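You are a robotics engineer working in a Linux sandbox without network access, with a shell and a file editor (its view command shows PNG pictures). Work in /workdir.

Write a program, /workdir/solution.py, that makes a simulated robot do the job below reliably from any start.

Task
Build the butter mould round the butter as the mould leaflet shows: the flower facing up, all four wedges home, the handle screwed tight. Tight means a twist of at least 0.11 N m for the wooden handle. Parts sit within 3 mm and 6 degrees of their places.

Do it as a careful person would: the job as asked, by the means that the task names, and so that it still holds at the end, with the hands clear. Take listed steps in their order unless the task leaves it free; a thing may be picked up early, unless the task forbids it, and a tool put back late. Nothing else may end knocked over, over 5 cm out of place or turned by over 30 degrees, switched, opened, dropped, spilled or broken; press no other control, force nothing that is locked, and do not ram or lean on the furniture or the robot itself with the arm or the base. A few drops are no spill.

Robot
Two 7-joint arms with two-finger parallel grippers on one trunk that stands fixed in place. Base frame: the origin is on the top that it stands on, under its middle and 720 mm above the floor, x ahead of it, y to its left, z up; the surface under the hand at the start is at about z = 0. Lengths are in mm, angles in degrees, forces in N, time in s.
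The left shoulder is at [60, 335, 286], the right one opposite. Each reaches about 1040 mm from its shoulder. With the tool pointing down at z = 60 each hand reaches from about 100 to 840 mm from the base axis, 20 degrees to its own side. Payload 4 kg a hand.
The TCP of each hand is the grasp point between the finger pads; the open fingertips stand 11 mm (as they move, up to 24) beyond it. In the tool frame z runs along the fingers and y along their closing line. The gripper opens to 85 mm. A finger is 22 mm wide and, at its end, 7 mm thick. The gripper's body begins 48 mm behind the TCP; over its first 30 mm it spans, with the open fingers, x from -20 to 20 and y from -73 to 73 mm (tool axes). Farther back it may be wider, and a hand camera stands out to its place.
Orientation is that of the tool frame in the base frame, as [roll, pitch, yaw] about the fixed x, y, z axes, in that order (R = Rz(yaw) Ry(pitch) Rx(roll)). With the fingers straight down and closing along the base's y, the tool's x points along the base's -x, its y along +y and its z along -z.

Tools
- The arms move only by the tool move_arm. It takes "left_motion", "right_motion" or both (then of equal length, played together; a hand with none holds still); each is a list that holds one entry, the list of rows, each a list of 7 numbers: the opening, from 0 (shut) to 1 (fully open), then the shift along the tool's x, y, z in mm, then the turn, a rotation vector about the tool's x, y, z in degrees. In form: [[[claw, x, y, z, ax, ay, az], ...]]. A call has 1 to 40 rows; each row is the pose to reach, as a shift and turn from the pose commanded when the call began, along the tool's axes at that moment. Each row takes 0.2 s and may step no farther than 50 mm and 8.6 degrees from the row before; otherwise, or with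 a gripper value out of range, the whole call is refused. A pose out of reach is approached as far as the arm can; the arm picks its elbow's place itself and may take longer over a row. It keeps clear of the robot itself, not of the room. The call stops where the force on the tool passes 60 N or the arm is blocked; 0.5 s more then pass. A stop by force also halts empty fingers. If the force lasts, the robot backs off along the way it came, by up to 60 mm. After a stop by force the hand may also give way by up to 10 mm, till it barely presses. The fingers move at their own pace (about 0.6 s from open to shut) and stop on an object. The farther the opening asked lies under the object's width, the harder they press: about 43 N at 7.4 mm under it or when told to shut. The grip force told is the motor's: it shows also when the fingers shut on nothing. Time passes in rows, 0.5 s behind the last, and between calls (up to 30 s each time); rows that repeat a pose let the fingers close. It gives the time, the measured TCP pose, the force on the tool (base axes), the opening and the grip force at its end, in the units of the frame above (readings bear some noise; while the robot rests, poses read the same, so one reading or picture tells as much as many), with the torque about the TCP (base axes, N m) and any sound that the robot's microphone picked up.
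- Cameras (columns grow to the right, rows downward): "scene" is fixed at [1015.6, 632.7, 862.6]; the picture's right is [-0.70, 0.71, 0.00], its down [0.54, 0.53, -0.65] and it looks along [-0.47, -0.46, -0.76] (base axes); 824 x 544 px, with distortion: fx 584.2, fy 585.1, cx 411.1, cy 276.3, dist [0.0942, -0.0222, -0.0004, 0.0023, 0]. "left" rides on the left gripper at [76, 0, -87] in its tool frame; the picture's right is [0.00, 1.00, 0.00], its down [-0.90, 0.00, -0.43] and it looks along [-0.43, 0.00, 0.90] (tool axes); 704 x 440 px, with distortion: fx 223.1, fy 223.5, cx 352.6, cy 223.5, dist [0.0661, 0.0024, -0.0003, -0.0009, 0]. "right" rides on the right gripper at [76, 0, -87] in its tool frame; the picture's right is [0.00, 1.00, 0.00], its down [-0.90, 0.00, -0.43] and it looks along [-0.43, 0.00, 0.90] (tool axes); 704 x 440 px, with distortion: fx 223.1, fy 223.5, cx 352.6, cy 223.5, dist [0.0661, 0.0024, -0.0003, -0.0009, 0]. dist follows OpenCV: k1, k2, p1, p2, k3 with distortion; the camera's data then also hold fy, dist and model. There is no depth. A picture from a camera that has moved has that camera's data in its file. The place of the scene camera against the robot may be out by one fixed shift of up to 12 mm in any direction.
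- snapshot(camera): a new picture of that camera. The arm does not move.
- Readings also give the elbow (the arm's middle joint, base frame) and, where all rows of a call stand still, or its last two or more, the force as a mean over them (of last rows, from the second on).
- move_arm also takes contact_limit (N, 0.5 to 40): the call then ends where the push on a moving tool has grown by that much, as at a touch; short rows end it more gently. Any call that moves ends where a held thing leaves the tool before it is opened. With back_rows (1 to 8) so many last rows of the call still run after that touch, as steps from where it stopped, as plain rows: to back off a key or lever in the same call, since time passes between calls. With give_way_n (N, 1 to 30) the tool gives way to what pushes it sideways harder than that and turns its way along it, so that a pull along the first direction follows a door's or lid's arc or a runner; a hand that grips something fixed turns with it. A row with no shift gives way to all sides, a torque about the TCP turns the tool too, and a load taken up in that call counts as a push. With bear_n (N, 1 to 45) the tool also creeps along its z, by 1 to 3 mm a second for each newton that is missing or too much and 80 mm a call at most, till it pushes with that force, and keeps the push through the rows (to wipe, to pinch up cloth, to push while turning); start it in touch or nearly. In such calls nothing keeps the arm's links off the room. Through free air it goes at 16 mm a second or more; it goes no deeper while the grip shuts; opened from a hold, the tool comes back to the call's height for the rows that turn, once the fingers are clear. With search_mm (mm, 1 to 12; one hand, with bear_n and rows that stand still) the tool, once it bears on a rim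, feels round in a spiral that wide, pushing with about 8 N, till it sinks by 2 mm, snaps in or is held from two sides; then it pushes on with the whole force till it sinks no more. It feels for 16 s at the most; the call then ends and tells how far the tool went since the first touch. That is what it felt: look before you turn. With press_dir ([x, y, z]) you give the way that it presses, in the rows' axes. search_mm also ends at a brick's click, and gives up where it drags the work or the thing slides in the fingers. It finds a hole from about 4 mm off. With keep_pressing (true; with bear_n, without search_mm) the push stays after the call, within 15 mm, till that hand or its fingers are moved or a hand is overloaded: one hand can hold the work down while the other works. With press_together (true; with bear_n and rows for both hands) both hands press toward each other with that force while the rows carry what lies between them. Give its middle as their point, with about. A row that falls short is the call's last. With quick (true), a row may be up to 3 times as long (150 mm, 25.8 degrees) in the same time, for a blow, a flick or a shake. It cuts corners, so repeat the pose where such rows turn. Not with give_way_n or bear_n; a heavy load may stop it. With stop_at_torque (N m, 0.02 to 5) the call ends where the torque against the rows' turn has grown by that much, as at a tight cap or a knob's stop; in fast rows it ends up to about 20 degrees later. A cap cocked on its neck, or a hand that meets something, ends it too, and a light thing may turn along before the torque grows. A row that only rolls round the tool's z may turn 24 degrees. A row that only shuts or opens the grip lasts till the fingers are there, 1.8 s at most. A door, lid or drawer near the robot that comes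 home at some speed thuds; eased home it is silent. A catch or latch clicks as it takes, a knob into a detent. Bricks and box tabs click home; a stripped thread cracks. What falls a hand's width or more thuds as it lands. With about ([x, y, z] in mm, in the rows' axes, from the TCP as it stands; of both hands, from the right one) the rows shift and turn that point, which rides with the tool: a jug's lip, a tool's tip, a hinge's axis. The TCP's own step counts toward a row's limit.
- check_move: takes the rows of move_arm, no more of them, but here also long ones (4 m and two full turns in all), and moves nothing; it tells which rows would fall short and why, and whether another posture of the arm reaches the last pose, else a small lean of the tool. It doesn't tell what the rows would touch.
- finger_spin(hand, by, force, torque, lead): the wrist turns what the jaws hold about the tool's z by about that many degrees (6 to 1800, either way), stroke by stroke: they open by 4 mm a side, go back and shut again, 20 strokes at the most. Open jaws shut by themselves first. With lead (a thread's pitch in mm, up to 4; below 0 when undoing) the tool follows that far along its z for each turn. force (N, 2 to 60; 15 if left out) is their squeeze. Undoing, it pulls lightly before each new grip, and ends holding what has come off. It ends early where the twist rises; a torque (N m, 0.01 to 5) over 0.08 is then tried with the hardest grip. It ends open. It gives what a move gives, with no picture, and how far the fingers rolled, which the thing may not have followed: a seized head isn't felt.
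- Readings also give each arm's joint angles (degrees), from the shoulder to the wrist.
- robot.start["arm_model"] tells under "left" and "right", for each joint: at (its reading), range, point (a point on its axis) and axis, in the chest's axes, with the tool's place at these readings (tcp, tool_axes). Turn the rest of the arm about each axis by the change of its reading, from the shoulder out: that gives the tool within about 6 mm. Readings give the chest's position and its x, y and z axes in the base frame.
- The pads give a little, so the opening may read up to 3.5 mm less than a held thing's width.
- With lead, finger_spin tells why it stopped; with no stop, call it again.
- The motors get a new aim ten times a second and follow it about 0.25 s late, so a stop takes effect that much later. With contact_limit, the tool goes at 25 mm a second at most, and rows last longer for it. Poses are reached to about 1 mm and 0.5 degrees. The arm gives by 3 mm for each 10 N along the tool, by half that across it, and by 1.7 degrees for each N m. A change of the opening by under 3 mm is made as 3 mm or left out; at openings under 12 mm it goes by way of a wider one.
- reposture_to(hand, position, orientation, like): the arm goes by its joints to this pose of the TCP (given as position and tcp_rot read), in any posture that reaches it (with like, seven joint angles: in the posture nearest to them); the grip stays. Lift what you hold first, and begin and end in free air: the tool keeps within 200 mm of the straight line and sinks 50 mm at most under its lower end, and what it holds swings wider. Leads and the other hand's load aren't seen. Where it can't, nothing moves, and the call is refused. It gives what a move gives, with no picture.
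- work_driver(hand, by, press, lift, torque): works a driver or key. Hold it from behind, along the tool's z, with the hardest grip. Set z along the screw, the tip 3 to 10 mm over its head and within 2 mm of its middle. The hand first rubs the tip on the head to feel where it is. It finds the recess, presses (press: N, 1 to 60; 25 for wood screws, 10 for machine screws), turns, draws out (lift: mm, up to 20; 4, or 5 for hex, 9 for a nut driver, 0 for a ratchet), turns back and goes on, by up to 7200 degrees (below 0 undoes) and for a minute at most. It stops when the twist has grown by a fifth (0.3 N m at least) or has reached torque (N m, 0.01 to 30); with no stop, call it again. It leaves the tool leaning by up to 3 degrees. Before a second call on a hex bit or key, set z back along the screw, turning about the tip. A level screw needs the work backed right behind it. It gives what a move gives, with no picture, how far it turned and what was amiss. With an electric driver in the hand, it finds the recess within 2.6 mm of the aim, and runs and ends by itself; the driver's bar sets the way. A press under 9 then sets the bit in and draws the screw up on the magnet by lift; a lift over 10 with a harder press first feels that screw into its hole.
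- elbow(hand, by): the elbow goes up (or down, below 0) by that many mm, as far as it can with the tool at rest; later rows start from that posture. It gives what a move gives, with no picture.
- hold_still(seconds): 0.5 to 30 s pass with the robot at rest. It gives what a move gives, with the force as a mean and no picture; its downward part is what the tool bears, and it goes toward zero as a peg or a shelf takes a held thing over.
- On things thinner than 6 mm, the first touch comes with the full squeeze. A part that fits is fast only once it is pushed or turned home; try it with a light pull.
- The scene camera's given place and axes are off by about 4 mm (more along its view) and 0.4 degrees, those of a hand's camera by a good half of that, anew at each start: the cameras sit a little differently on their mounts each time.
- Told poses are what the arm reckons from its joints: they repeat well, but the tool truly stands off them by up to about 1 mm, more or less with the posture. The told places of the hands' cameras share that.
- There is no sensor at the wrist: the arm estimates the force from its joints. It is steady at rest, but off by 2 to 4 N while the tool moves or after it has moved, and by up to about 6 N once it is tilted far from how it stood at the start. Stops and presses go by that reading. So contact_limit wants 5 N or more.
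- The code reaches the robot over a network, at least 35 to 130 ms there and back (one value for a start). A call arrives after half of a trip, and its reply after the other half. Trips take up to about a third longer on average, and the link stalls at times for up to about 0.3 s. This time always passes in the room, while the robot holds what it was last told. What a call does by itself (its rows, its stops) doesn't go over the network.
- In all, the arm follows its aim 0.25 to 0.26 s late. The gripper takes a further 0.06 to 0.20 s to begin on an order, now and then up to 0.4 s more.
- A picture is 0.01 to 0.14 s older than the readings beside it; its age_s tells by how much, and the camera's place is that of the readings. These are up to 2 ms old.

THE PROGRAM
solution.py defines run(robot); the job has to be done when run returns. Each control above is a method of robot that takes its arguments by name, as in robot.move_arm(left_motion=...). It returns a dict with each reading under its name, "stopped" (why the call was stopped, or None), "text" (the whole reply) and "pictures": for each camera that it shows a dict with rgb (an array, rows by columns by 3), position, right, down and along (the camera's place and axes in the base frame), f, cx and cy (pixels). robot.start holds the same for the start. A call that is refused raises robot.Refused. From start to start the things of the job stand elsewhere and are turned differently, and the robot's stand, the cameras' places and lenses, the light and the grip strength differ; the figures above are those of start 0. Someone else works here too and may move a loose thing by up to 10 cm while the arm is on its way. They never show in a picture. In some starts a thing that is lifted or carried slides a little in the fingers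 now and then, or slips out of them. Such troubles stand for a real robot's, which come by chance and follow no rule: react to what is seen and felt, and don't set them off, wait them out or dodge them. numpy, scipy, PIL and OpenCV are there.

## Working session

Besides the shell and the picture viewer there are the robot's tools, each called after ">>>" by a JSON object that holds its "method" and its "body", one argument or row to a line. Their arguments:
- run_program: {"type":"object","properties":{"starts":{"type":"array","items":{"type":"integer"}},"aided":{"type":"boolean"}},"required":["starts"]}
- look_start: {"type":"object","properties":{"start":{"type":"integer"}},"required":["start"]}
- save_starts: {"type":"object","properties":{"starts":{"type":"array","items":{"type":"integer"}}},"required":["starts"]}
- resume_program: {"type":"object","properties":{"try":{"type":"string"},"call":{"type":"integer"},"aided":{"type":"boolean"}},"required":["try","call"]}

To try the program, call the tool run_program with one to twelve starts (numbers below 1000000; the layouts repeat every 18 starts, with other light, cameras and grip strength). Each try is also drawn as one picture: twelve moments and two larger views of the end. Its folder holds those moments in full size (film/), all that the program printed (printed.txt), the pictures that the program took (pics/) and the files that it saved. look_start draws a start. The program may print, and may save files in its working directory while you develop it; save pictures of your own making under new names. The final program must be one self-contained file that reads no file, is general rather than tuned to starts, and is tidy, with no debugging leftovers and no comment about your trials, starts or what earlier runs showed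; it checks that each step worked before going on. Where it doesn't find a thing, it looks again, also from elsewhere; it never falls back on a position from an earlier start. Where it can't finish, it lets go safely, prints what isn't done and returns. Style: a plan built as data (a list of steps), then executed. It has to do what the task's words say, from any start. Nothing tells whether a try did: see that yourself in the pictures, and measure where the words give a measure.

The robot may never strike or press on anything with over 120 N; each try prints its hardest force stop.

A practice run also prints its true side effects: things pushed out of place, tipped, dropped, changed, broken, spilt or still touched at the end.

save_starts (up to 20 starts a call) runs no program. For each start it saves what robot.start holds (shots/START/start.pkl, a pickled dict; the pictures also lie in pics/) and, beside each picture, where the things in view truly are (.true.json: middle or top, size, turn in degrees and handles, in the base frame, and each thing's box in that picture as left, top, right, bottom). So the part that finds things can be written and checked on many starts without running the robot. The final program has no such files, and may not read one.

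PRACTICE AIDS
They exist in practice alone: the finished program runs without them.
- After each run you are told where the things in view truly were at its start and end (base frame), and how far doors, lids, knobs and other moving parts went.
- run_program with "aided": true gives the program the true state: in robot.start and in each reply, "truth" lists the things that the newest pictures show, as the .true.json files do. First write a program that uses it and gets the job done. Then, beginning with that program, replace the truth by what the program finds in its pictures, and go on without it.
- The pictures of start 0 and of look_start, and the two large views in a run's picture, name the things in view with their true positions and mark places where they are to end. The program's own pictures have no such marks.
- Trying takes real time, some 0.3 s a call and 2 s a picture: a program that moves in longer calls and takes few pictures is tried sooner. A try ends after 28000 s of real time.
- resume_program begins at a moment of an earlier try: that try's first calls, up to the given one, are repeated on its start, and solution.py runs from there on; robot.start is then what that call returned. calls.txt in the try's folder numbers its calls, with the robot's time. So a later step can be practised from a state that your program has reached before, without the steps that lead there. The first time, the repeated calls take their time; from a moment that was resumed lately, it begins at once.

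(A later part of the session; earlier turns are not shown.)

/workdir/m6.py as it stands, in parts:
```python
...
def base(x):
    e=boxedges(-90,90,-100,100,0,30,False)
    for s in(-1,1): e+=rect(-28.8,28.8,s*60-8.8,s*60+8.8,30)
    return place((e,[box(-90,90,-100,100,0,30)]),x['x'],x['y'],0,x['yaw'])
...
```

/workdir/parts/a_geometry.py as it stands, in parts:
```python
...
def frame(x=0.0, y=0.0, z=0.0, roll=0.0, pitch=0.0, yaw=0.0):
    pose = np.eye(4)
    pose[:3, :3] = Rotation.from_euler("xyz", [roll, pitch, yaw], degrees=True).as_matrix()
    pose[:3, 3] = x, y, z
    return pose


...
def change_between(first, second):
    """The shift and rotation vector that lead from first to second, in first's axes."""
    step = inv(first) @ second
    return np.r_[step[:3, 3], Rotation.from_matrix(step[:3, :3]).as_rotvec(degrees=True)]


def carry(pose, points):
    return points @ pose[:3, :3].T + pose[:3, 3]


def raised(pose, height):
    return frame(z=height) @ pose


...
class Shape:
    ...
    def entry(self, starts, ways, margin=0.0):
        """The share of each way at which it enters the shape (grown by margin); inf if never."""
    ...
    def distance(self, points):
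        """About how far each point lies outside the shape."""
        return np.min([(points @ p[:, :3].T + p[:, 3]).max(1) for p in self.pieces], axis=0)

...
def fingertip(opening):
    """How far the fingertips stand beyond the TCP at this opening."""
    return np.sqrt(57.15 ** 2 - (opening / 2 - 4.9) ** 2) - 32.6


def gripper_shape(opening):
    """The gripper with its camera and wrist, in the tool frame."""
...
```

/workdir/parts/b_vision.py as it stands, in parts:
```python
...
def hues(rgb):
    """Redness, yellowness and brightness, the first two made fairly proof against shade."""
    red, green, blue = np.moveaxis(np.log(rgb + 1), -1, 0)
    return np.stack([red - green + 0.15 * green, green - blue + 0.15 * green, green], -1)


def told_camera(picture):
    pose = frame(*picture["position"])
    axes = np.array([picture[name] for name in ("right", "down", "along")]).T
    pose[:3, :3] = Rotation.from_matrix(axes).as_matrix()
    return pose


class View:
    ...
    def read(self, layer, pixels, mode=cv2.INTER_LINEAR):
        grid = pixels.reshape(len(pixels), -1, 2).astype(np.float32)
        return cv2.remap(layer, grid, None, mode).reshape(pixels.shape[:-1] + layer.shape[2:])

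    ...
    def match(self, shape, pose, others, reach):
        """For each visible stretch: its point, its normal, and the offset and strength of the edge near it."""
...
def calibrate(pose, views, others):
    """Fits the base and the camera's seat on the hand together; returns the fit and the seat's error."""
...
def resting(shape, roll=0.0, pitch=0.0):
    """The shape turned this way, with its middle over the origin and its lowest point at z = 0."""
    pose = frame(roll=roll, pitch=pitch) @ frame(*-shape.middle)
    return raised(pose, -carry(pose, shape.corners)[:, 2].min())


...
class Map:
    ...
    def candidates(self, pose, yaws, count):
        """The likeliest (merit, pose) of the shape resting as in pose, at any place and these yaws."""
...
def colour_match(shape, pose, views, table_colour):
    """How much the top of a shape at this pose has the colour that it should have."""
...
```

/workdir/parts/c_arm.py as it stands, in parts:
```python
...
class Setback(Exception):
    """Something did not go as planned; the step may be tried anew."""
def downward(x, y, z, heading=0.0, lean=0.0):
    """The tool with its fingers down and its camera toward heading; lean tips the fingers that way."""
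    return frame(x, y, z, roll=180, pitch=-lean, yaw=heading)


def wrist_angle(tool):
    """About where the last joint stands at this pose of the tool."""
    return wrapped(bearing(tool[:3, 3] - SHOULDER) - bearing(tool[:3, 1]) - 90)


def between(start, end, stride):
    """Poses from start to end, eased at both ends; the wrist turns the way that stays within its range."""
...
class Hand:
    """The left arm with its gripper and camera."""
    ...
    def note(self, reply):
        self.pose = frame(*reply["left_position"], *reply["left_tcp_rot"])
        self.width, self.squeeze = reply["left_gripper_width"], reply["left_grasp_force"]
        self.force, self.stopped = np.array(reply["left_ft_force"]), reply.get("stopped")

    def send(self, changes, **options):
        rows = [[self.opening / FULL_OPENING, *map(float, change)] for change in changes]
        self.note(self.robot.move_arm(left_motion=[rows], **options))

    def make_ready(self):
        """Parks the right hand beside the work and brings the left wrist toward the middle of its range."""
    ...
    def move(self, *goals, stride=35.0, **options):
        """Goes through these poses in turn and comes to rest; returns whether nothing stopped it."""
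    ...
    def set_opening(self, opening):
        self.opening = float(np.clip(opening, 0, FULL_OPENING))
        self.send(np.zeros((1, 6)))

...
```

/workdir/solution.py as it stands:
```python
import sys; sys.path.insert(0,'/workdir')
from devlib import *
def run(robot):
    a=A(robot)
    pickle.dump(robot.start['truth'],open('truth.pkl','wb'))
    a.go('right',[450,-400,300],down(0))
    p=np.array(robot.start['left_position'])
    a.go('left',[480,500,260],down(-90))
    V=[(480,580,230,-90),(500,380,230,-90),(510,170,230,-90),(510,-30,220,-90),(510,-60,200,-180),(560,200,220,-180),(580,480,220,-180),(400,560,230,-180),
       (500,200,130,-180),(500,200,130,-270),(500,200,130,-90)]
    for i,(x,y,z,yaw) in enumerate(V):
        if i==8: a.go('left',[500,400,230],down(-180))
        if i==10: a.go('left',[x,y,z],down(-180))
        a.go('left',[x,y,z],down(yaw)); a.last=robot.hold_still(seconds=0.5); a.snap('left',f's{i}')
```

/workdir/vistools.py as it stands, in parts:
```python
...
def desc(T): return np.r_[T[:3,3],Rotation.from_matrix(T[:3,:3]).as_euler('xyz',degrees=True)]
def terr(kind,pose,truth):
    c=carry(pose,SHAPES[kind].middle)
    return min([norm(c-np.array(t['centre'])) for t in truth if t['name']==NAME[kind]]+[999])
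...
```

View /workdir/v/h.png

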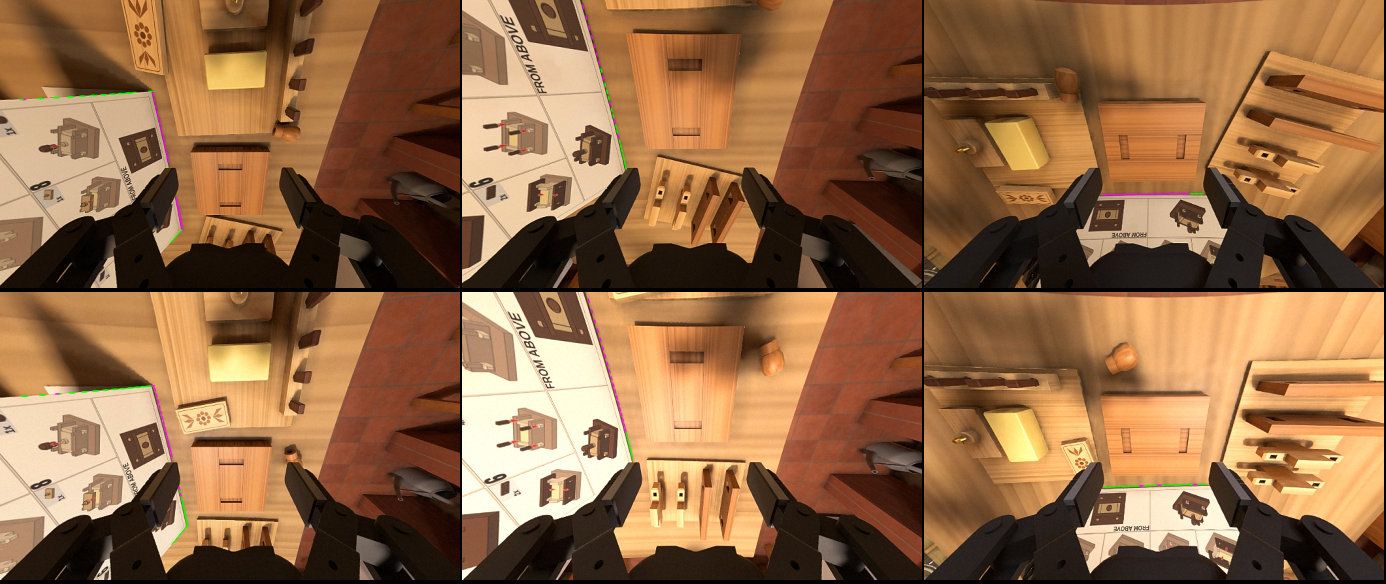

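```bash
cd /workdir; cat > parts/d_bench.py <<'E'


# ---------------------------------------------------------------- what stands where

WORK_AREA = ((200, 760), (-260, 760))


@dataclass(eq=False)
class Thing:
    kind: str
    pose: np.ndarray
    seated: bool = False

    @property
    def shape(self):
        return SHAPES[self.kind]

    @property
    def middle(self):
        return carry(self.pose, self.shape.middle)


@dataclass
class Habit:
    """How many there are of a kind, how it may rest (roll, pitch, height) and how well it has to fit."""
    number: int
    rests: tuple
    sure: float = 0.55
    yaws: tuple = (-90, 90)
    may_lean: bool = False


HABITS = {
    "base": Habit(1, ((0, 0, 0),)),
    "end": Habit(2, ((0, 0, 10),)),
    "side": Habit(2, ((0, 0, 10),)),
    "butter": Habit(1, ((0, 0, 10),)),
    "lid": Habit(1, ((0, 0, 10),)),
    "wedge": Habit(4, ((0, 0, 12),), 0.3),
    "board": Habit(1, ((0, 0, 0),), 0.4),
    "rack": Habit(1, ((0, 0, 0),), 0.4, (-180, 180)),
    "leaflet": Habit(1, ((0, 0, 0),), 0.3, (-30, 30)),
    "plate": Habit(1, ((0, 0, 0), (0, 0, 10)), may_lean=True),
    "handle": Habit(1, ((0, 86, 0), (0, 86, 10)), 0.45, (-180, 180), True),
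}


def around(point, reach):
    return [(c - reach, c + reach) for c in point[:2]]


def gap(shape, pose, other, place):
    """About how far two shapes are apart; below 0 they overlap."""
    there = inv(place) @ pose
    rough = other.distance(carry(there, shape.middle[None]))[0] - shape.radius
    if rough > 30:
        return rough
    return min(other.distance(carry(there, shape.points)).min(), shape.distance(carry(inv(there), other.points)).min())


class Bench:
    """The things on the table, as far as they have been seen."""

    def __init__(self):
        self.things, self.table_colour = [], None

    def of_kind(self, *kinds):
        return [thing for thing in self.things if thing.kind in kinds]

    def solids(self, *left_out):
        return [(thing.shape, thing.pose) for thing in self.things if thing not in left_out]

    def clearance(self, shape, pose, *left_out):
        return min([gap(shape, pose, *solid) for solid in self.solids(*left_out)], default=np.inf)

    def refit(self, thing, views, scan=None):
        """The best fit of a standing thing to these views, from where it is thought to be."""
        spread = (4, 4, 3, 6, 6, 6) if HABITS[thing.kind].may_lean else (4, 4, 1, 0.3, 0.3, 4)
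        return fit(thing.shape, thing.pose, spread, views, self.solids(thing), scan=scan)

    def search(self, kind, views, area=WORK_AREA):
        """Adds the things of a kind that are missing and that these views show."""
        shape, habit = SHAPES[kind], HABITS[kind]
        chart = Map(shape, views, area, self.table_colour)
        yaws = np.arange(*habit.yaws, min(12, np.degrees(4 / shape.radius)))
        rated = []
        for roll, pitch, height in habit.rests:
            for _, pose in chart.candidates(raised(resting(shape, roll, pitch), height), yaws, 8 + 2 * habit.number):
                thing = Thing(kind, pose)
                nearest = sorted(views, key=lambda view: norm(view.camera[:3, 3] - thing.middle))[:4]
                found = self.refit(thing, nearest, (3, 40, 0, 0, 0, 1) if kind == "leaflet" else None)
                thing.pose = found.pose
                colour = colour_match(shape, found.pose, nearest, self.table_colour)
                rated.append((found.quality * min(1, 0.5 + 2 * colour), thing))
        for merit, thing in sorted(rated, key=lambda entry: -entry[0]):
            if merit > habit.sure and len(self.of_kind(kind)) < habit.number and self.has_room_for(thing):
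                self.things.append(thing)
                trace("found", thing, merit)

    def has_room_for(self, thing):
        solid = [other for other in self.things if "wedge" not in (thing.kind, other.kind) or "rack" not in (thing.kind, other.kind)]
        return all(gap(thing.shape, thing.pose, other.shape, other.pose) > -3
                   and other.shape.distance(carry(inv(other.pose), thing.middle[None]))[0] > 0 for other in solid)

    def take_stock(self, views):
        """Searches the views for all that is missing; the boards are sought under what stands on them."""
        for kind, habit in HABITS.items():
            if len(self.of_kind(kind)) < habit.number:
                load = self.of_kind(*{"board": ("end", "side"), "rack": ("butter",)}.get(kind, ()))
                self.search(kind, views, around(np.mean([t.middle for t in load], 0), 45) if load else WORK_AREA)
E
cat > parts/e_work.py <<'E'


# ---------------------------------------------------------------- handling the parts

@dataclass
class Grip:
    """Across a shape's y: its width there, the fingertips' height on it, and the openings to come with and to hold by."""
    width: float
    tips: float
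    open: float
    shut: float = 0.0

    def tool(self):
        return downward(0, 0, self.tips + fingertip(self.width))


GRIPS = {
    "end": Grip(16, 39, 42),
    "side": Grip(16, 35, 42),
    "plate": Grip(54, 3, 76),
    "butter": Grip(52, 8, 74, 50.6),
    "wedge": Grip(16, 54.5, 32),
    "lid": Grip(26, 15.5, 50),
    "handle": Grip(36, 22, 60),
}
SURVEY = [(480, 580, 230, 90), (500, 380, 230, 90), (510, 170, 230, 90), (510, -30, 220, 90),
          (510, -60, 200, 0), (560, 200, 220, 0), (580, 480, 220, 0), (400, 560, 230, 0)]
HALF_TURN = frame(yaw=180)


class Worker:
    def __init__(self, robot):
        self.hand, self.bench = Hand(robot), Bench()
        self.held = self.grip = self.base = None

    # ---- getting about

    def clearance(self, tool, gripper):
        room = self.bench.clearance(gripper, tool, self.held)
        if self.held:
            room = min(room, self.bench.clearance(self.held.shape, tool @ self.grip, self.held))
        return room

    def go(self, *goals, **options):
        """Moves the hand and what it holds; returns whether it got there."""
        arrived = self.hand.move(*goals, stride=22.0 if self.held else 35.0, **options)
        if self.held:
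            self.held.pose = self.hand.pose @ self.grip
        return arrived

    def travel(self, goal, margin=14.0):
        """Goes up, across and down to the goal, by the lowest way that is clear."""
        start, gripper = self.hand.pose, gripper_shape(self.hand.width)
        for height in np.arange(min(start[2, 3], goal[2, 3]), 420, 12):
            first, last = (raised(pose, max(0, height - pose[2, 3])) for pose in (start, goal))
            if all(self.clearance(pose, gripper) > margin for pose in between(first, last, 25)[::-1]):
                break
        if not self.go(first, last, goal):
            raise Setback(f"the arm was stopped: {self.hand.stopped}")

    def look_from(self, pose):
        gripper = gripper_shape(self.hand.width)
        while self.clearance(pose, gripper) < 15:
            pose = raised(pose, 8)
        self.travel(pose)
        return self.hand.look()

    # ---- finding things

    def survey(self):
        hand, bench = self.hand, self.bench
        hand.make_ready()
        views = [self.look_from(downward(*place)) for place in SURVEY]
        bench.table_colour = np.median(np.vstack([hues(v.image[::8, ::8])[v.free[::8, ::8] > 0.9] for v in views]), 0)
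        bench.search("base", views)
        self.base, = bench.of_kind("base")
        close = [self.look_from(downward(*self.base.middle[:2], z, heading)) for z, heading in ((180, 0), (135, 90), (135, 0), (135, -90))]
        found, hand.camera_error = calibrate(self.base.pose, close + [views[2], views[5]], [])
        self.base.pose = found.pose
        for view in views:
            view.camera = told_camera(view.picture) @ hand.camera_error
        bench.take_stock(views + close[2:])

    # ---- picking up

    def pick(self, thing):
        hand, grip = self.hand, GRIPS[thing.kind]
        hand.opening = grip.open
        for _ in range(4):
            if abs(wrist_angle(thing.pose @ HALF_TURN @ grip.tool())) < abs(wrist_angle(thing.pose @ grip.tool())):
                thing.pose = thing.pose @ HALF_TURN
            tool = thing.pose @ grip.tool()
            above = tool @ frame(z=grip.tips - 2 * thing.shape.middle[2] - 20)
            views = [self.look_from(raised(above @ frame(-50, 35), 25)), self.look_from(above)]
            found = self.bench.refit(thing, views, (5, 5, 0, 0, 0, 6))
            trace("inspect", thing, found, views)
            if found.quality > HABITS[thing.kind].sure:
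                thing.pose = found.pose
                break
        else:
            raise Setback("not seen")
        tool = thing.pose @ grip.tool()
        self.go(raised(tool, hand.pose[2, 3] - tool[2, 3]))
        self.go(tool, contact_limit=8)
        hand.set_opening(grip.shut)
        self.held, self.grip = thing, inv(hand.pose) @ thing.pose
        self.go(raised(hand.pose, 35 if thing.kind == "wedge" else 15))

    def see_held(self, view):
        thing = self.held
        pivot = view.tool @ frame(z=fingertip(self.hand.width) - 10)
        found = fit(thing.shape, view.tool @ self.grip, (3, 0.5, 4, 0.4, 2, 0.6), [view], self.bench.solids(thing), pivot)
        trace("held", thing, found, [view])
        self.grip = inv(view.tool) @ found.pose
        thing.pose = found.pose

    def see_base(self, view):
        found = fit(self.base.shape, self.base.pose, (2, 2, 0.3, 0.05, 0.05, 1), [view], self.bench.solids(self.base))
        trace("base", self.base, found, [view])
        shift = found.pose @ inv(self.base.pose)
        for thing in self.bench.things:
            if thing.seated or thing is self.base:
                thing.pose = shift @ thing.pose

    def let_go(self, extra=14):
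        thing, self.held = self.held, None
        self.hand.set_opening(GRIPS[thing.kind].width + extra)
        return thing

    def put(self, step):
        hand, thing = self.hand, self.held
        self.travel(self.base.pose @ step.seat @ frame(z=step.entry + 16) @ inv(self.grip))
        for _ in range(2):
            view = hand.look()
            self.see_held(view)
            self.see_base(view)
            self.go(self.base.pose @ step.seat @ frame(z=step.entry + 4) @ inv(self.grip))
        seat = self.base.pose @ step.seat
        trace("lined", change_between(seat, thing.pose))
        self.go(raised(seat, -3) @ inv(self.grip), contact_limit=8)
        trace("down", change_between(seat, thing.pose))
        if change_between(seat, thing.pose)[2] > 1.5:
            hand.send(np.zeros((3, 6)), bear_n=12, search_mm=3)
            thing.pose = hand.pose @ self.grip
            trace("searched", change_between(seat, thing.pose))
        self.let_go()
        self.go(raised(hand.pose, 45))
        thing.pose, thing.seated = seat, True
        self.confirm(thing, seat)

    def slide(self, step):
        hand, thing = self.hand, self.held
        out = -np.sign(step.seat[0, 3])
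        self.travel(self.base.pose @ step.seat @ frame(y=-out * 55, z=25) @ inv(self.grip))
        for z in (8, 1.0):
            view = hand.look()
            self.see_held(view)
            self.see_base(view)
            self.go(self.base.pose @ step.seat @ frame(y=-out * 45, z=z) @ inv(self.grip))
        seat = self.base.pose @ step.seat
        self.go(seat @ frame(y=-out * 20, z=1.0) @ inv(self.grip), contact_limit=6)
        trace("slid", change_between(seat, thing.pose))
        self.let_go(7)
        self.go(raised(hand.pose, 45))
        hand.opening = 30
        tool = thing.pose @ Grip(16, 56.5, 30).tool()
        self.go(raised(tool, 12))
        found = self.bench.refit(thing, [hand.look()])
        trace("part way", thing, found, [], change_between(seat, found.pose))
        self.go(tool, contact_limit=8)
        hand.set_opening(0)
        self.held, self.grip = thing, inv(hand.pose) @ thing.pose
        self.go(seat @ frame(y=out * 1.0, z=0.5) @ inv(self.grip), contact_limit=6)
        trace("home", change_between(seat, thing.pose))
        self.let_go(7)
        self.go(raised(hand.pose, 35))
        thing.pose, thing.seated = seat, True
        self.confirm(thing, seat)

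    def confirm(self, thing, seat):
        views = [self.hand.look(), self.look_from(self.hand.pose @ frame(-50, 40, -10))]
        found = fit(thing.shape, seat, (2, 2, 2, 1, 1, 2), views, self.bench.solids(thing))
        trace("confirm", thing, found, views, change_between(seat, found.pose))


@dataclass
class Step:
    name: str
    kind: str
    seat: np.ndarray
    entry: float
    fitting: object


PLAN = [
    *(Step("end", "end", frame(0, y, 24), 6, Worker.put) for y in (60, -60)),
    Step("plate", "plate", frame(0, 0, 30, yaw=-90), 65, Worker.put),
    Step("butter", "butter", frame(0, 0, 46, yaw=-90), 49, Worker.put),
    *(Step("side", "side", frame(x, 0, 30, yaw=-90), 0, Worker.slide) for x in (36, -36)),
    *(Step("wedge", "wedge", frame(x, y, 44.5), 30, Worker.put) for x in (50, -50) for y in (60, -60)),
    Step("lid", "lid", frame(0, 0, 84, yaw=-90), 11, Worker.put),
]


def do_step(worker, step):
    loose = [thing for thing in worker.bench.of_kind(step.kind) if not thing.seated]
    worker.pick(min(loose, key=lambda thing: norm(thing.middle - worker.base.middle)))
    step.fitting(worker, step)


def run(robot):
    worker = Worker(robot)
    worker.survey()
    for step in PLAN:
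        do_step(worker, step)
E
cat > dev_tail.py <<'E'


# ================================================================ development harness
exec(open('/workdir/vistools.py').read())
import os, traceback, json
DEV = json.load(open('/workdir/dev.json'))
LOG = open('log.txt', 'w', buffering=1)
STATE = dict(n=0, truth=[], k=0, t=0, worker=None)

def fmt(a):
    if isinstance(a, np.ndarray): return str(desc(a) if a.shape == (4, 4) else a)
    if isinstance(a, Thing): return f"{a.kind}{desc(a.pose)}" + (f" terr={terr(a.kind, a.pose, STATE['truth']):.1f}" if STATE['truth'] else '')
    if isinstance(a, Fit): return f"q={a.quality:.2f} n={a.count} {desc(a.pose)}"
    if isinstance(a, float): return f"{a:.2f}"
    return str(a)

def trace(tag, *args):
    views = next((a for a in args if isinstance(a, list)), None)
    extra = ''
    if views:
        thing = next(a for a in args if isinstance(a, Thing)); found = next(a for a in args if isinstance(a, Fit))
        STATE['k'] += 1; os.makedirs('fits', exist_ok=True)
        w = STATE['worker']
        pickle.dump(dict(tag=tag, kind=thing.kind, prior=thing.pose, pose=found.pose, views=[v.tag for v in views],
                         cameras=[v.camera for v in views], others=[(t.kind, t.pose) for t in w.bench.things if t is not thing]),
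                    open(f"fits/{STATE['k']:03d}.pkl", 'wb'))
        extra = f" fit#{STATE['k']}"
    print(f"  {tag}:", *(fmt(a) for a in args if not isinstance(a, list)), extra, file=LOG)

class Recorder:
    def __init__(s, robot): s.r = robot; s.start = robot.start; s.Refused = robot.Refused; STATE['truth'] = robot.start.get('truth') or []
    def __getattr__(s, name):
        def call(**k):
            STATE['n'] += 1
            r = getattr(s.r, name)(**k)
            if r.get('truth'):
                STATE['truth'] = r['truth']
            opts = {a: b for a, b in k.items() if not a.endswith('motion')}
            if 'left_position' in r:
                rows = k.get('left_motion', [[]])[0]
                print(f"#{STATE['n']} t={r['t']} {name[:4]} {len(rows)} {opts or ''} p={r['left_position']} r={r['left_tcp_rot']} F={r['left_ft_force']} w={r['left_gripper_width']} g={r['left_grasp_force']} j7={r['left_joint angles'][6]}",
                      r['stopped'] or '', *(l for l in r['text'].split('\n') if not l.startswith(('left_', 'right_', 'chest', 't:', 'left joints', 'right joints', 'truth')) and l.strip() and l.strip() != r['stopped']), file=LOG)
            return r
        return call

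_look = Hand.look
def look(self):
    v = _look(self); v.tag = STATE['n']; os.makedirs('views', exist_ok=True)
    pic = dict(v.picture); pic['rgb'] = cv2.imencode('.png', pic['rgb'][..., ::-1], [cv2.IMWRITE_PNG_COMPRESSION, 1])[1]
    pickle.dump(dict(pic=pic, tool=v.tool, camera=v.camera, width=self.width, truth=STATE['truth']), open(f"views/{v.tag:03d}.pkl", 'wb'))
    print(f"#{v.tag} look", file=LOG)
    return v
Hand.look = look

def dump_state(w, index):
    things = w.bench.things
    pickle.dump(dict(index=index, things=[dict(t.__dict__) for t in things], colour=w.bench.table_colour, err=w.hand.camera_error,
                     opening=w.hand.opening, n=STATE['n']), open(f'state{index}.pkl', 'wb'))

def run(robot):
    robot = Recorder(robot); t0 = time.process_time()
    try:
        w = STATE['worker'] = Worker(robot); first = 0
        if DEV.get('resume'):
            d = pickle.load(open(DEV['resume'], 'rb')); first = d['index']; STATE['n'] = d['n']
            w.bench.things = [Thing(**t) for t in d['things']]; w.bench.table_colour = d['colour']
            w.hand.camera_error, w.hand.opening = d['err'], d['opening']; w.base, = w.bench.of_kind('base')
        else:
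            w.survey()
        for index, step in list(enumerate(PLAN))[first:DEV.get('until', 99)]:
            w.hand.note(robot.hold_still(seconds=0.5)); dump_state(w, index)
            print(f"=== step {index} {step.name} (resume at call {STATE['n']})", file=LOG)
            do_step(w, step)
        w.hand.note(robot.hold_still(seconds=0.5)); dump_state(w, min(len(PLAN), DEV.get('until', 99)))
        print(f"=== end (resume at call {STATE['n']})", file=LOG)
        if DEV.get('extra'): exec(open(DEV['extra']).read(), globals(), dict(w=w, robot=robot))
    except Exception:
        traceback.print_exc(file=LOG); print(traceback.format_exc()[-300:])
    print('cpu', round(time.process_time() - t0), 'calls', STATE['n'])
E
cat > build.sh <<'E'
#!/bin/bash
# usage: build.sh '{"until":3}'
cd /workdir; echo "${1:-{\}}" > dev.json
cat parts/[a-z]_*.py dev_tail.py > solution.py; python3 -m py_compile solution.py && echo built
E
chmod +x build.sh; ./build.sh '{}'; cat dev.json
```

```text
built
{}
```

>>> {"method": "run_program", "body": {
  "starts": [0],
  "aided": true
}}

```text
start 0: the program ran to its end; ended at 465 s after 266 calls; force stops 0; side effects: none; picture: runs/006_start0/film.png
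truly, at the start (base frame, mm): mould end middle [483.0, -60.0, 46.0], turned 164.0 degrees; mould side middle [598.0, -92.0, 43.0], turned 74.0 degrees; mould end middle [425.0, -43.0, 46.0], turned 164.0 degrees; mould side middle [541.0, -76.0, 43.0], turned 74.0 degrees; locking wedge middle [609.0, 394.0, 47.0], turned 92.0 degrees; locking wedge middle [607.0, 440.0, 47.0], turned 92.0 degrees; locking wedge middle [605.0, 486.0, 47.0], turned 92.0 degrees; locking wedge middle [604.0, 532.0, 47.0], turned 92.0 degrees; flower plate middle [365.0, 507.0, 16.0], turned -97.0 degrees; cold butter block middle [509.0, 459.0, 29.0], turned -178.0 degrees; mould lid middle [506.0, 544.0, 32.0], turned -178.0 degrees; wooden handle middle [619.0, 345.0, 27.0], turned 100.0 degrees; butter board middle [501.0, 459.0, 21.0], turned 92.0 degrees; mould wall board middle [517.0, -69.0, 5.0], turned 74.0 degrees; mould base middle [500.0, 200.0, 15.0], turned 90.0 degrees; mould leaflet middle [246.0, 214.0, 133.0], turned 90.0 degrees
truly, at the end (base frame, mm): mould end middle [465.0, 138.0, 66.0], turned -99.0 degrees; mould side middle [433.0, 204.0, 68.0], turned 85.0 degrees; mould end middle [484.0, 264.0, 66.0], turned -89.0 degrees; mould side middle [575.0, 199.0, 63.0], turned 90.0 degrees; locking wedge middle [509.0, 206.0, 51.0], turned 123.0 degrees; locking wedge middle [552.0, 144.0, 65.0], turned 91.0 degrees; locking wedge middle [374.0, 268.0, 8.0], turned 135.0 degrees; locking wedge middle [547.0, 198.0, 35.0], turned -1.0 degrees; flower plate middle [497.0, 196.0, 38.0], turned 89.0 degrees; cold butter block middle [518.0, 354.0, 29.0], turned 98.0 degrees; mould lid middle [502.0, 202.0, 78.0], turned 90.0 degrees; wooden handle middle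 [619.0, 345.0, 27.0], turned 93.0 degrees; mould base middle [496.0, 200.0, 15.0], turned 91.0 degrees; mould leaflet middle [246.0, 214.0, 133.0], turned 90.0 degrees; butter board middle [501.0, 459.0, 21.0], turned 92.0 degrees; mould wall board middle [517.0, -69.0, 5.0], turned 74.0 degrees
cpu 59 calls 266
```

```bash
cd /workdir; cut -c1-210 runs/006_start0/log.txt | sed -n '26,100p'
```

```text
#25 look
  found: end[425.88 -43.08   8.57   0.13   0.03  74.27] terr=2.2 0.82 
  found: end[483.71 -59.12   8.41  -0.14  -0.13  74.1 ] terr=2.3 0.79 
  found: side[599.12 -91.2    8.29  -0.21  -0.18  74.35] terr=2.5 0.79 
  found: side[541.75 -74.55   8.81  -0.27  -0.19  74.15] terr=2.3 0.71 
  found: butter[509.27 460.47   8.89   0.47   0.05   2.23] terr=1.7 0.69 
  found: lid[505.65 544.98   8.79   0.01  -0.     2.35] terr=2.0 0.77 
  found: wedge[605.33 486.74  10.95  -0.03  -0.11   3.05] terr=1.4 0.69 
  found: wedge[603.31 533.1   10.81   0.     0.03   5.21] terr=1.9 0.67 
  found: wedge[606.94 440.83  10.5   -0.02  -0.09   6.59] terr=1.9 0.65 
  found: wedge[608.52 394.84  11.11  -0.11  -0.06  -3.64] terr=1.5 0.53 
  found: board[516.94 -69.34  -5.29   0.07  -0.36  74.34] terr=5.3 0.80 
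  found: leaflet[245.17 213.75   1.27   0.04  -0.23  -0.17] terr=22.7 0.91 
  found: plate[366.59 507.01   6.89 -13.14  -2.47  82.78] terr=1.4 0.82 
  found: handle[592.5  351.09  23.59  -6.22  87.19 -17.54] terr=2.6 0.65 
#26 t=80.4 hold 0 {'seconds': 0.5} p=[501.1, 202.2, 134.8] r=[-179.8, -0.2, -90.2] F=[-0.5, 0.1, -0.9] w=85.2 g=0.0 j7=45.0 
=== step 0 end (resume at call 26)
#27 t=83.8 move 11  p=[406.2, 14.4, 149.7] r=[179.7, 0.0, -105.6] F=[0.0, -0.4, -0.3] w=41.5 g=0.1 j7=34.1 
#28 look
#29 t=85.9 move 6  p=[426.2, -43.1, 123.4] r=[179.7, 0.0, -105.6] F=[-1.2, 0.1, -0.9] w=41.5 g=0.0 j7=32.6 
#30 look
  inspect: end[ 425.88  -43.08    8.57   -0.13   -0.03 -105.73] terr=2.2 q=0.84 n=262 [ 425.43  -42.85    8.68    0.05   -0.08 -105.69]  fit#1
#31 t=87.3 move 2  p=[425.4, -42.5, 123.8] r=[-179.8, -0.3, -106.1] F=[-0.3, 0.5, -1.1] w=41.5 g=0.0 j7=32.7 
#32 t=90.2 move 4 {'contact_limit': 8} p=[425.1, -42.6, 71.9] r=[-179.9, -0.2, -105.6] F=[-0.3, -0.7, 0.0] w=41.5 g=0.0 j7=30.0 
#33 t=92.0 move 1  p=[425.0, -43.0, 71.5] r=[179.8, 0.0, -105.6] F=[-0.3, -0.2, -0.2] w=16.0 g=43.1 j7=30.1 
#34 t=93.0 move 2  p=[425.2, -42.8, 86.8] r=[179.8, 0.0, -105.6] F=[-1.3, -0.5, -1.7] w=16.0 g=42.0 j7=31.0 
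#35 t=98.0 move 21  p=[499.3, 260.1, 106.9] r=[179.8, -0.3, 0.3] F=[-0.9, 0.5, -0.1] w=16.0 g=42.9 j7=-23.2 
#36 look
  held: end[499.36 260.47  44.08   0.05  -0.38   0.21] terr=1.5 q=0.79 n=72 [499.08 260.45  44.88   0.15   0.39   0.42]  fit#2
  base: base[499.9  200.53  -2.27   0.1    0.03   0.21] terr=2.3 q=0.85 n=176 [499.98 200.29  -1.82   0.09   0.05   0.2 ]  fit#3
#37 t=99.3 move 2  p=[499.6, 260.1, 94.9] r=[179.8, -0.3, 0.3] F=[0.2, 0.3, -0.4] w=16.0 g=43.1 j7=-23.7 
#38 look
  held: end[499.38 260.45  32.88   0.15   0.39   0.42] terr=0.8 q=0.79 n=70 [499.85 260.58  32.09   0.11  -0.07   0.52]  fit#4
  base: base[499.98 200.29  -1.82   0.09   0.05   0.2 ] terr=1.8 q=0.83 n=171 [499.97 200.61  -1.95   0.09   0.07   0.22]  fit#5
#39 t=100.7 move 2  p=[499.7, 260.2, 94.8] r=[179.8, -0.3, -0.2] F=[0.7, -0.2, -0.4] w=16.0 g=43.2 j7=-23.2 
  lined: [ 0.17  0.12  9.85  0.02 -0.14 -0.21] 
#40 t=102.2 move 2 {'contact_limit': 8} p=[499.3, 260.2, 85.4] r=[179.8, -0.2, -0.2] F=[-0.5, -0.2, 1.3] w=16.0 g=42.6 j7=-23.6 stopped in row 2 (left hand): the force on the tool changed by as much as was aske
  down: [-0.32  0.11  0.45  0.02 -0.04 -0.21] 
#41 t=103.3 move 1  p=[499.3, 260.2, 85.2] r=[179.8, -0.2, -0.2] F=[-0.3, -0.3, 0.5] w=30.0 g=0.2 j7=-23.6 
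#42 t=104.7 move 4  p=[500.1, 260.5, 130.9] r=[179.8, -0.3, -0.2] F=[-0.6, -0.4, -1.8] w=30.0 g=0.0 j7=-21.5 
#43 look
#44 t=106.9 move 6  p=[449.7, 220.3, 140.3] r=[179.8, -0.3, -0.2] F=[-0.1, 0.3, -0.2] w=30.0 g=0.0 j7=-27.9 
#45 look
  confirm: end[499.77 260.57  22.14   0.09   0.07   0.22] terr=2.4 q=0.84 n=247 [499.35 260.64  22.49  -0.01   0.07  -0.03] [-0.42  0.07  0.35 -0.1  -0.   -0.25]  fit#6
#46 t=108.4 hold 0 {'seconds': 0.5} p=[449.7, 220.3, 140.3] r=[179.8, -0.2, -0.2] F=[0.0, 0.2, -0.2] w=30.0 g=0.1 j7=-27.8 
=== step 1 end (resume at call 46)
#47 t=113.2 move 19  p=[463.3, -1.9, 148.6] r=[180.0, 0.0, -105.7] F=[-1.9, 1.2, -0.1] w=42.0 g=0.1 j7=40.1 
#48 look
#49 t=115.4 move 6  p=[483.4, -59.1, 124.1] r=[-179.7, 0.4, -106.2] F=[-1.6, 0.2, -0.2] w=42.0 g=0.1 j7=38.9 
#50 look
  inspect: end[ 483.71  -59.12    8.41    0.14    0.13 -105.9 ] terr=2.3 q=0.83 n=261 [ 483.45  -59.04    8.32    0.09    0.18 -105.64]  fit#7
#51 t=116.8 move 2  p=[483.4, -59.2, 124.1] r=[-179.9, -0.1, -105.7] F=[-1.4, 0.4, 0.0] w=42.0 g=0.1 j7=38.8 
#52 t=119.7 move 4 {'contact_limit': 8} p=[482.3, -58.8, 70.9] r=[179.9, 0.5, -105.4] F=[-0.8, -0.4, 0.0] w=42.0 g=0.0 j7=36.6 
#53 t=121.0 move 1  p=[482.5, -59.2, 71.3] r=[-180.0, 0.4, -105.4] F=[-0.4, -0.7, 0.2] w=16.0 g=42.7 j7=36.6 
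#54 t=122.0 move 2  p=[483.3, -59.1, 86.4] r=[-180.0, 0.4, -105.4] F=[-0.8, -0.4, -2.0] w=16.0 g=42.5 j7=37.3 
#55 t=127.6 move 24  p=[500.5, 140.6, 107.1] r=[179.9, 0.2, 0.2] F=[-0.7, 0.1, -0.7] w=16.0 g=42.6 j7=-37.1 
#56 look
  held: end[500.31 141.36  44.11  -0.01  -0.02  -0.04] terr=2.1 q=0.81 n=69 [500.87 140.67  44.38   0.22   0.06   0.26]  fit#8
  base: base[499.97 200.61  -1.95   0.09   0.07   0.22] terr=2.0 q=0.82 n=114 [499.78 200.45  -2.25   0.08   0.09   0.22]  fit#9
#57 t=129.0 move 2  p=[499.5, 139.8, 94.4] r=[179.9, 0.2, 0.2] F=[-0.1, -0.6, -0.7] w=16.0 g=43.1 j7=-37.6 
#58 look
  held: end[499.87 139.87  31.68   0.22   0.06   0.26] terr=0.9 q=0.79 n=71 [499.44 140.14  31.61   0.18   0.13   0.41]  fit#10
  base: base[499.78 200.45  -2.25   0.08   0.09   0.22] terr=2.3 q=0.84 n=108 [499.56 200.72  -2.33   0.09   0.09   0.18]  fit#11
#59 t=130.4 move 2  p=[500.4, 140.5, 94.0] r=[179.9, 0.2, 0.2] F=[-0.5, -0.6, -1.0] w=16.0 g=42.6 j7=-37.5 
  lined: [0.54 0.17 9.64 0.08 0.04 0.23] 
#60 t=131.7 move 2 {'contact_limit': 8} p=[499.5, 139.5, 85.7] r=[-180.0, 0.2, 0.1] F=[-0.7, -0.1, -0.8] w=16.0 g=43.0 j7=-37.8 stopped in row 2 (left hand): the force on the tool changed by as much as was aske
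  down: [-0.35 -0.73  1.34  0.18  0.04  0.13] 
#61 t=132.8 move 1  p=[499.4, 139.5, 85.5] r=[-180.0, 0.3, 0.2] F=[-0.7, -0.3, -1.0] w=30.0 g=0.1 j7=-37.8 
#62 t=134.2 move 4  p=[499.2, 139.7, 130.7] r=[179.9, 0.3, 0.2] F=[1.9, 0.0, -0.9] w=30.0 g=0.0 j7=-36.1 
#63 look
#64 t=136.4 move 6  p=[449.5, 99.6, 140.7] r=[-180.0, 0.2, 0.2] F=[-0.4, 0.0, -0.5] w=30.0 g=0.0 j7=-43.0 
#65 look
  confirm: end[499.78 140.68  21.58   0.09   0.09   0.18] terr=3.3 q=0.82 n=248 [499.34 140.13  22.46   0.01   0.01   0.26] [-0.44 -0.55  0.88 -0.08 -0.08  0.08]  fit#12
#66 t=137.9 hold 0 {'seconds': 0.5} p=[449.6, 99.5, 140.6] r=[179.9, 0.2, 0.2] F=[-0.4, 0.1, -0.7] w=30.0 g=0.0 j7=-43.0 
=== step 2 plate (resume at call 66)
```

View /workdir/runs/006_start0/film.png

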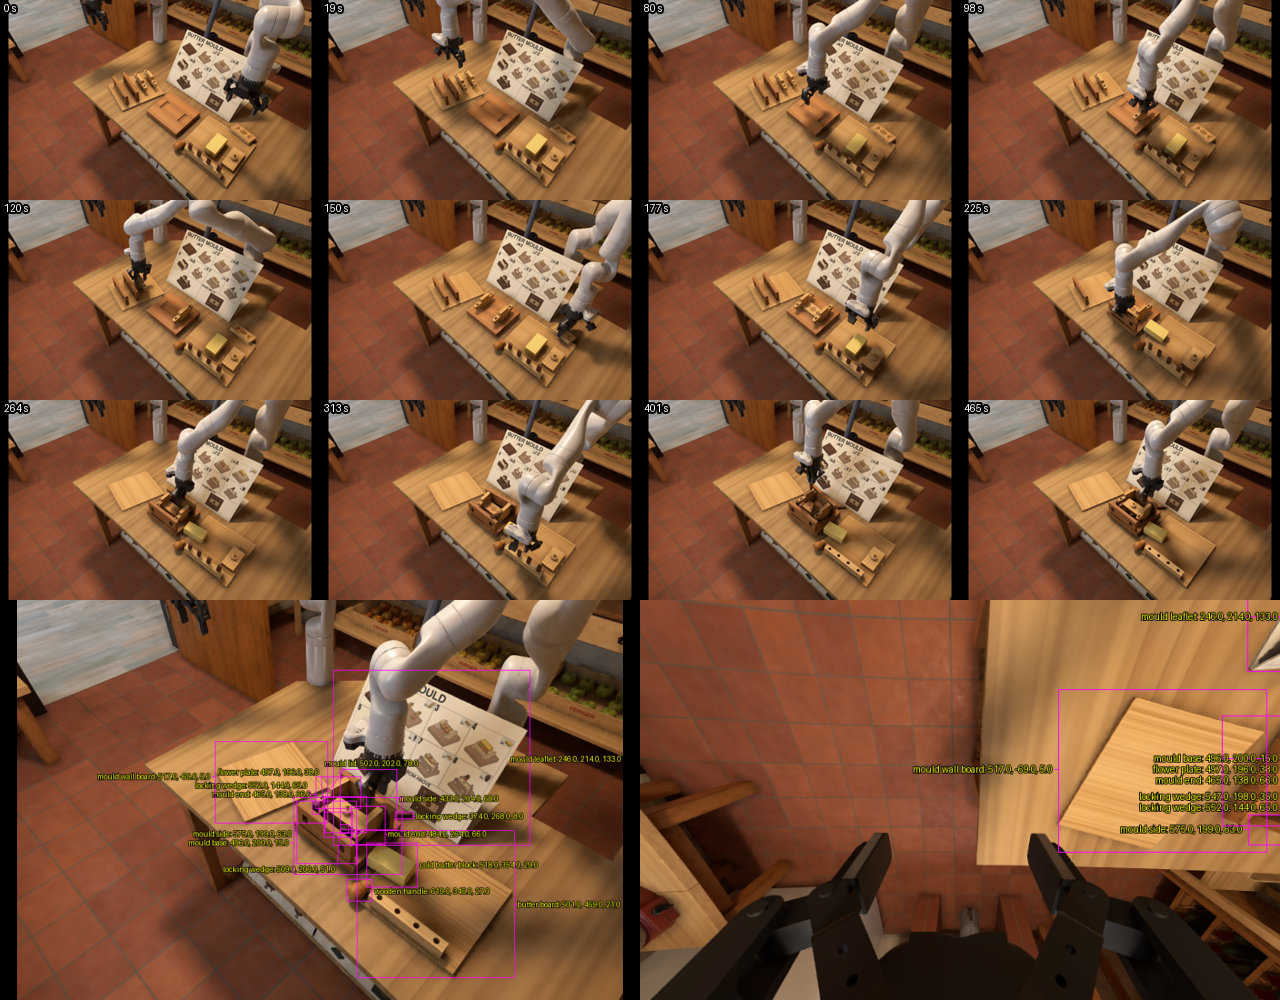

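```bash
cd /workdir; cat > lg.py <<'E'
import sys,re
# compact view of a log: lg.py dir from_step to_step [-q]
d=sys.argv[1]; a=int(sys.argv[2]) if len(sys.argv)>2 else -1; b=int(sys.argv[3]) if len(sys.argv)>3 and sys.argv[3][0]!='-' else a
quiet='-q' in sys.argv
cur=-1
for l in open(f'/workdir/runs/{d}/log.txt'):
    l=l.rstrip()
    m=re.match(r'=== step (\d+)',l)
    if m: cur=int(m.group(1))
    if not a<=cur<=b or l.endswith(' look') or ' hold 0' in l: continue
    l=re.sub(r'stopped in row (\d+) \(left hand\): the force on the tool changed by as much as was asked.*',r'TOUCH@\1',l)
    l=l.replace("'contact_limit'",'cl').replace(', ',' ')
    l=re.sub(r' j7=\S+','',l); l=re.sub(r' t=\S+','',l); l=re.sub(r'\s+',' ',l).replace('[ ','[').replace(' ]',']')
    if l.startswith('#'):
        plain=re.search(r'g=\S+ ?$',l)
        if quiet and plain and '{' not in l: continue
        l=re.sub(r' r=\[.*?\]','',l)
    else:
        l=re.sub(r'(\w+)\[[^\]]*\]( terr=\S+)? q=',r'\1\2 q=',l)
        l=re.sub(r'(\.\d)\d',r'\1',l) if 'q=' not in l else re.sub(r'(?<!q=0)(\.\d)\d',r'\1',l)
    print(l[:330])
E
python3 lg.py 006_start0 2 4
```

```text
=== step 2 plate (resume at call 66)
#67 move 17 p=[381.1 452.6 92.7] F=[-0.2 -0.9 -0.2] w=76.0 g=0.1
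#69 move 6 p=[353.4 505.2 61.2] F=[-0.3 -1.2 0.4] w=76.0 g=0.0
 inspect: plate terr=1.4 q=0.82 n=486 [366.5 507. 6.8 -13.8 -2.7 82.9] fit#13
#71 move 2 p=[361.0 507.6 61.6] F=[-1.5 0.6 -1.0] w=76.0 g=0.0
#72 move 2 {cl: 8} p=[360.6 506.0 28.9] F=[-0.9 -0.6 -0.1] w=76.0 g=0.1
#73 move 1 p=[360.6 506.2 29.1] F=[-1.0 -0.5 -0.5] w=54.0 g=42.6
#74 move 2 p=[361.7 506.3 44.4] F=[-0.7 0.4 -1.6] w=54.0 g=43.1
#75 move 31 p=[491.0 218.9 140.0] F=[0.9 0.4 -0.9] w=54.0 g=42.8
#76 move 4 p=[499.6 201.2 131.2] F=[-0.5 0.4 -0.3] w=54.0 g=42.6
 held: plate terr=1.9 q=0.76 n=221 [499.5 201.5 108.3 0.3 0.5 -89.8] fit#14
 base: base terr=2.5 q=0.80 n=141 [499.9 200.7 -2.1 0.0 0.0 0.2] fit#15
#78 move 2 p=[500.8 200.5 119.9] F=[-0.9 -0.1 -1.5] w=54.0 g=42.8
 held: plate terr=2.1 q=0.76 n=221 [500.8 200.5 97.0 0.3 0.1 -89.8] fit#16
 base: base terr=2.3 q=0.81 n=140 [499.9 200.7 -2.1 0.0 0.0 0.2] fit#17
#80 move 2 p=[500.5 200.7 119.8] F=[-0.3 -0.1 -1.4] w=54.0 g=42.6
 lined: [-0.1 0.1 69.1 -0.2 0.2 0.4]
#81 move 6 {cl: 8} p=[500.0 200.1 51.5] F=[-1.5 -0.1 -0.8] w=54.0 g=42.8 TOUCH@6
 down: [0.7 -0.1 0.8 0.0 -0.2 -0.1]
#82 move 1 p=[500.1 200.0 51.5] F=[-1.4 0.0 -1.3] w=68.0 g=0.0
#83 move 4 p=[500.3 200.4 96.4] F=[-0.5 -0.1 -1.6] w=68.0 g=0.1
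#85 move 7 p=[460.3 250.1 130.9] F=[-0.3 -0.8 -1.3] w=68.0 g=0.0
 confirm: plate terr=2.3 q=0.88 n=377 [499.8 199.9 28.4 -0.6 -0.7 -89.9] [0.8 -0.1 0.5 -0.5 -0.8 -0.1] fit#18
=== step 3 butter (resume at call 87)
#88 move 17 p=[461.1 423.2 112.6] F=[0.0 -0.6 0.1] w=74.0 g=0.1
#90 move 6 p=[508.7 460.6 87.0] F=[-0.6 -0.4 -0.6] w=74.0 g=0.1
 inspect: butter terr=1.7 q=0.67 n=169 [509.1 459.9 7.0 0.7 0.2 2.1] fit#19
#92 move 2 p=[509.5 459.6 87.0] F=[0.0 -0.1 -1.0] w=74.0 g=0.0
#93 move 4 {cl: 8} p=[509.3 459.3 35.6] F=[0.3 1.2 0.0] w=74.0 g=0.1
#94 move 1 p=[509.3 459.3 35.8] F=[0.4 1.2 0.1] w=51.2 g=0.7
#95 move 2 p=[509.1 459.8 49.9] F=[-0.4 0.3 -3.1] w=51.2 g=1.0
#96 move 21 p=[500.1 200.0 138.1] F=[-0.1 0.3 -0.2] w=50.8 g=0.0
 held: butter terr=180.5 q=0.24 n=60 [499.9 199.8 108.3 0.0 -0.9 -88.9] fit#20
 base: base terr=2.3 q=0.81 n=144 [499.8 200.6 -2.1 0.0 0.0 0.2] fit#21
#98 move 2 p=[500.1 200.0 126.5] F=[-0.6 0.2 -0.4] w=50.8 g=0.1
 held: butter terr=174.4 q=0.22 n=60 [499.5 201.0 95.9 -0.2 0.4 -90.0] fit#22
 base: base terr=2.2 q=0.81 n=144 [499.8 200.3 -2.1 0.0 0.0 0.2] fit#23
#100 move 2 p=[500.8 199.5 127.9] F=[-1.0 0.5 -0.6] w=50.8 g=0.0
 lined: [-0.1 0.5 53.5 0.2 0.0 0.2]
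#101 move 5 {cl: 8} p=[499.1 199.6 71.2] F=[0.2 0.0 0.2] w=50.8 g=0.2
 down: [-0.1 -1.3 -3.1 -0.2 0.0 -0.0]
#102 move 1 p=[499.1 199.6 71.3] F=[0.4 0.1 0.1] w=66.0 g=0.1
#103 move 4 p=[499.9 199.9 116.4] F=[-0.4 0.1 -1.1] w=66.0 g=0.1
#105 move 6 p=[460.4 249.5 127.2] F=[-0.3 -0.8 -0.8] w=66.0 g=0.1
 confirm: butter terr=158.4 q=0.39 n=153 [498.9 200.9 45.3 -2.4 -0.5 -89.7] [-0.6 -0.9 1.5 -2.3 -0.6 -0.0] fit#24
=== step 4 side (resume at call 107)
#108 move 12 p=[520.6 -16.6 143.6] F=[-0.3 0.0 1.6] w=42.0 g=0.1
#110 move 6 p=[541.0 -75.0 118.2] F=[-0.4 -0.1 0.0] w=42.0 g=0.2
 inspect: side terr=2.3 q=0.81 n=277 [541.0 -75.8 8.0 0.2 0.1 -105.7] fit#25
#112 move 2 p=[540.9 -75.6 118.6] F=[-0.6 -0.2 -0.7] w=42.0 g=0.0
#113 move 4 {cl: 8} p=[540.7 -76.4 67.1] F=[-0.5 0.1 0.2] w=42.0 g=0.1
#114 move 1 p=[541.2 -76.2 67.6] F=[-0.2 -0.2 -0.1] w=16.0 g=42.9
#115 move 2 p=[540.6 -76.4 82.2] F=[0.1 -0.4 -2.3] w=16.0 g=42.7
#116 move 23 p=[591.1 200.7 112.5] F=[0.0 0.6 -1.8] w=16.0 g=43.1
 held: side terr=2.6 q=0.83 n=51 [591.0 202.1 51.8 0.0 0.9 -89.6] fit#26
 base: base terr=2.2 q=0.79 n=101 [499.5 200.1 -1.9 0.0 0.0 0.2] fit#27
#118 move 2 p=[580.9 199.9 96.9] F=[-1.3 0.0 -0.9] w=16.0 g=42.7
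 held: side terr=3.3 q=0.82 n=53 [581.0 201. 36.4 0.0 0.5 -89.6] fit#28
 base: base terr=2.0 q=0.83 n=96 [499.7 200.1 -1.9 0.0 0.0 0.3] fit#29
#120 move 2 p=[581.2 199.8 89.0] F=[-1.0 0.3 -0.4] w=16.0 g=42.8
#121 move 4 {cl: 6} p=[574.2 199.8 89.7] F=[-1.0 -0.3 -1.2] w=16.0 g=42.8 TOUCH@2
 slid: [0.4 38.4 1.2 0.0 -0.3 -0.0]
#122 move 1 p=[574.5 199.4 89.7] F=[-0.5 -0.5 -0.9] w=23.2 g=0.1
#123 move 4 p=[573.9 199.8 134.1] F=[-0.1 -0.8 -2.0] w=23.2 g=0.1
#124 move 2 p=[574.5 200.5 122.2] F=[0.4 -0.8 -0.8] w=30.5 g=0.1
 part way: side terr=1.8 q=0.81 n=90 [574.0 199.4 27.4 -0.0 -0.1 -89.6] [1.0 38.2 -0.4 0.0 -0.1 0.0]
#126 move 2 {cl: 8} p=[574.2 200.5 109.6] F=[0.0 -0.2 -0.9] w=30.5 g=0.0
#127 move 1 p=[574.3 200.5 109.8] F=[0.2 -0.1 -0.7] w=16.0 g=43.1
#128 move 4 {cl: 6} p=[571.9 200.1 110.6] F=[-0.6 -0.2 -1.6] w=16.0 g=42.8 TOUCH@2
 home: [0.7 36.4 2.0 0.3 -0.2 -0.0]
#129 move 1 p=[572.1 200.0 109.8] F=[-0.6 -0.2 -0.2] w=23.2 g=0.0
#130 move 4 p=[572.1 200.5 145.3] F=[-1.2 -0.8 -1.5] w=23.2 g=0.0
#132 move 6 p=[531.6 250.2 154.9] F=[0.1 0.0 -0.6] w=23.2 g=0.0
 confirm: side terr=37.2 q=0.34 n=188 [537.6 200.9 29.6 2.0 0.3 -88.8] [-0.6 1.8 1.6 2.1 0.3 0.8] fit#30
```

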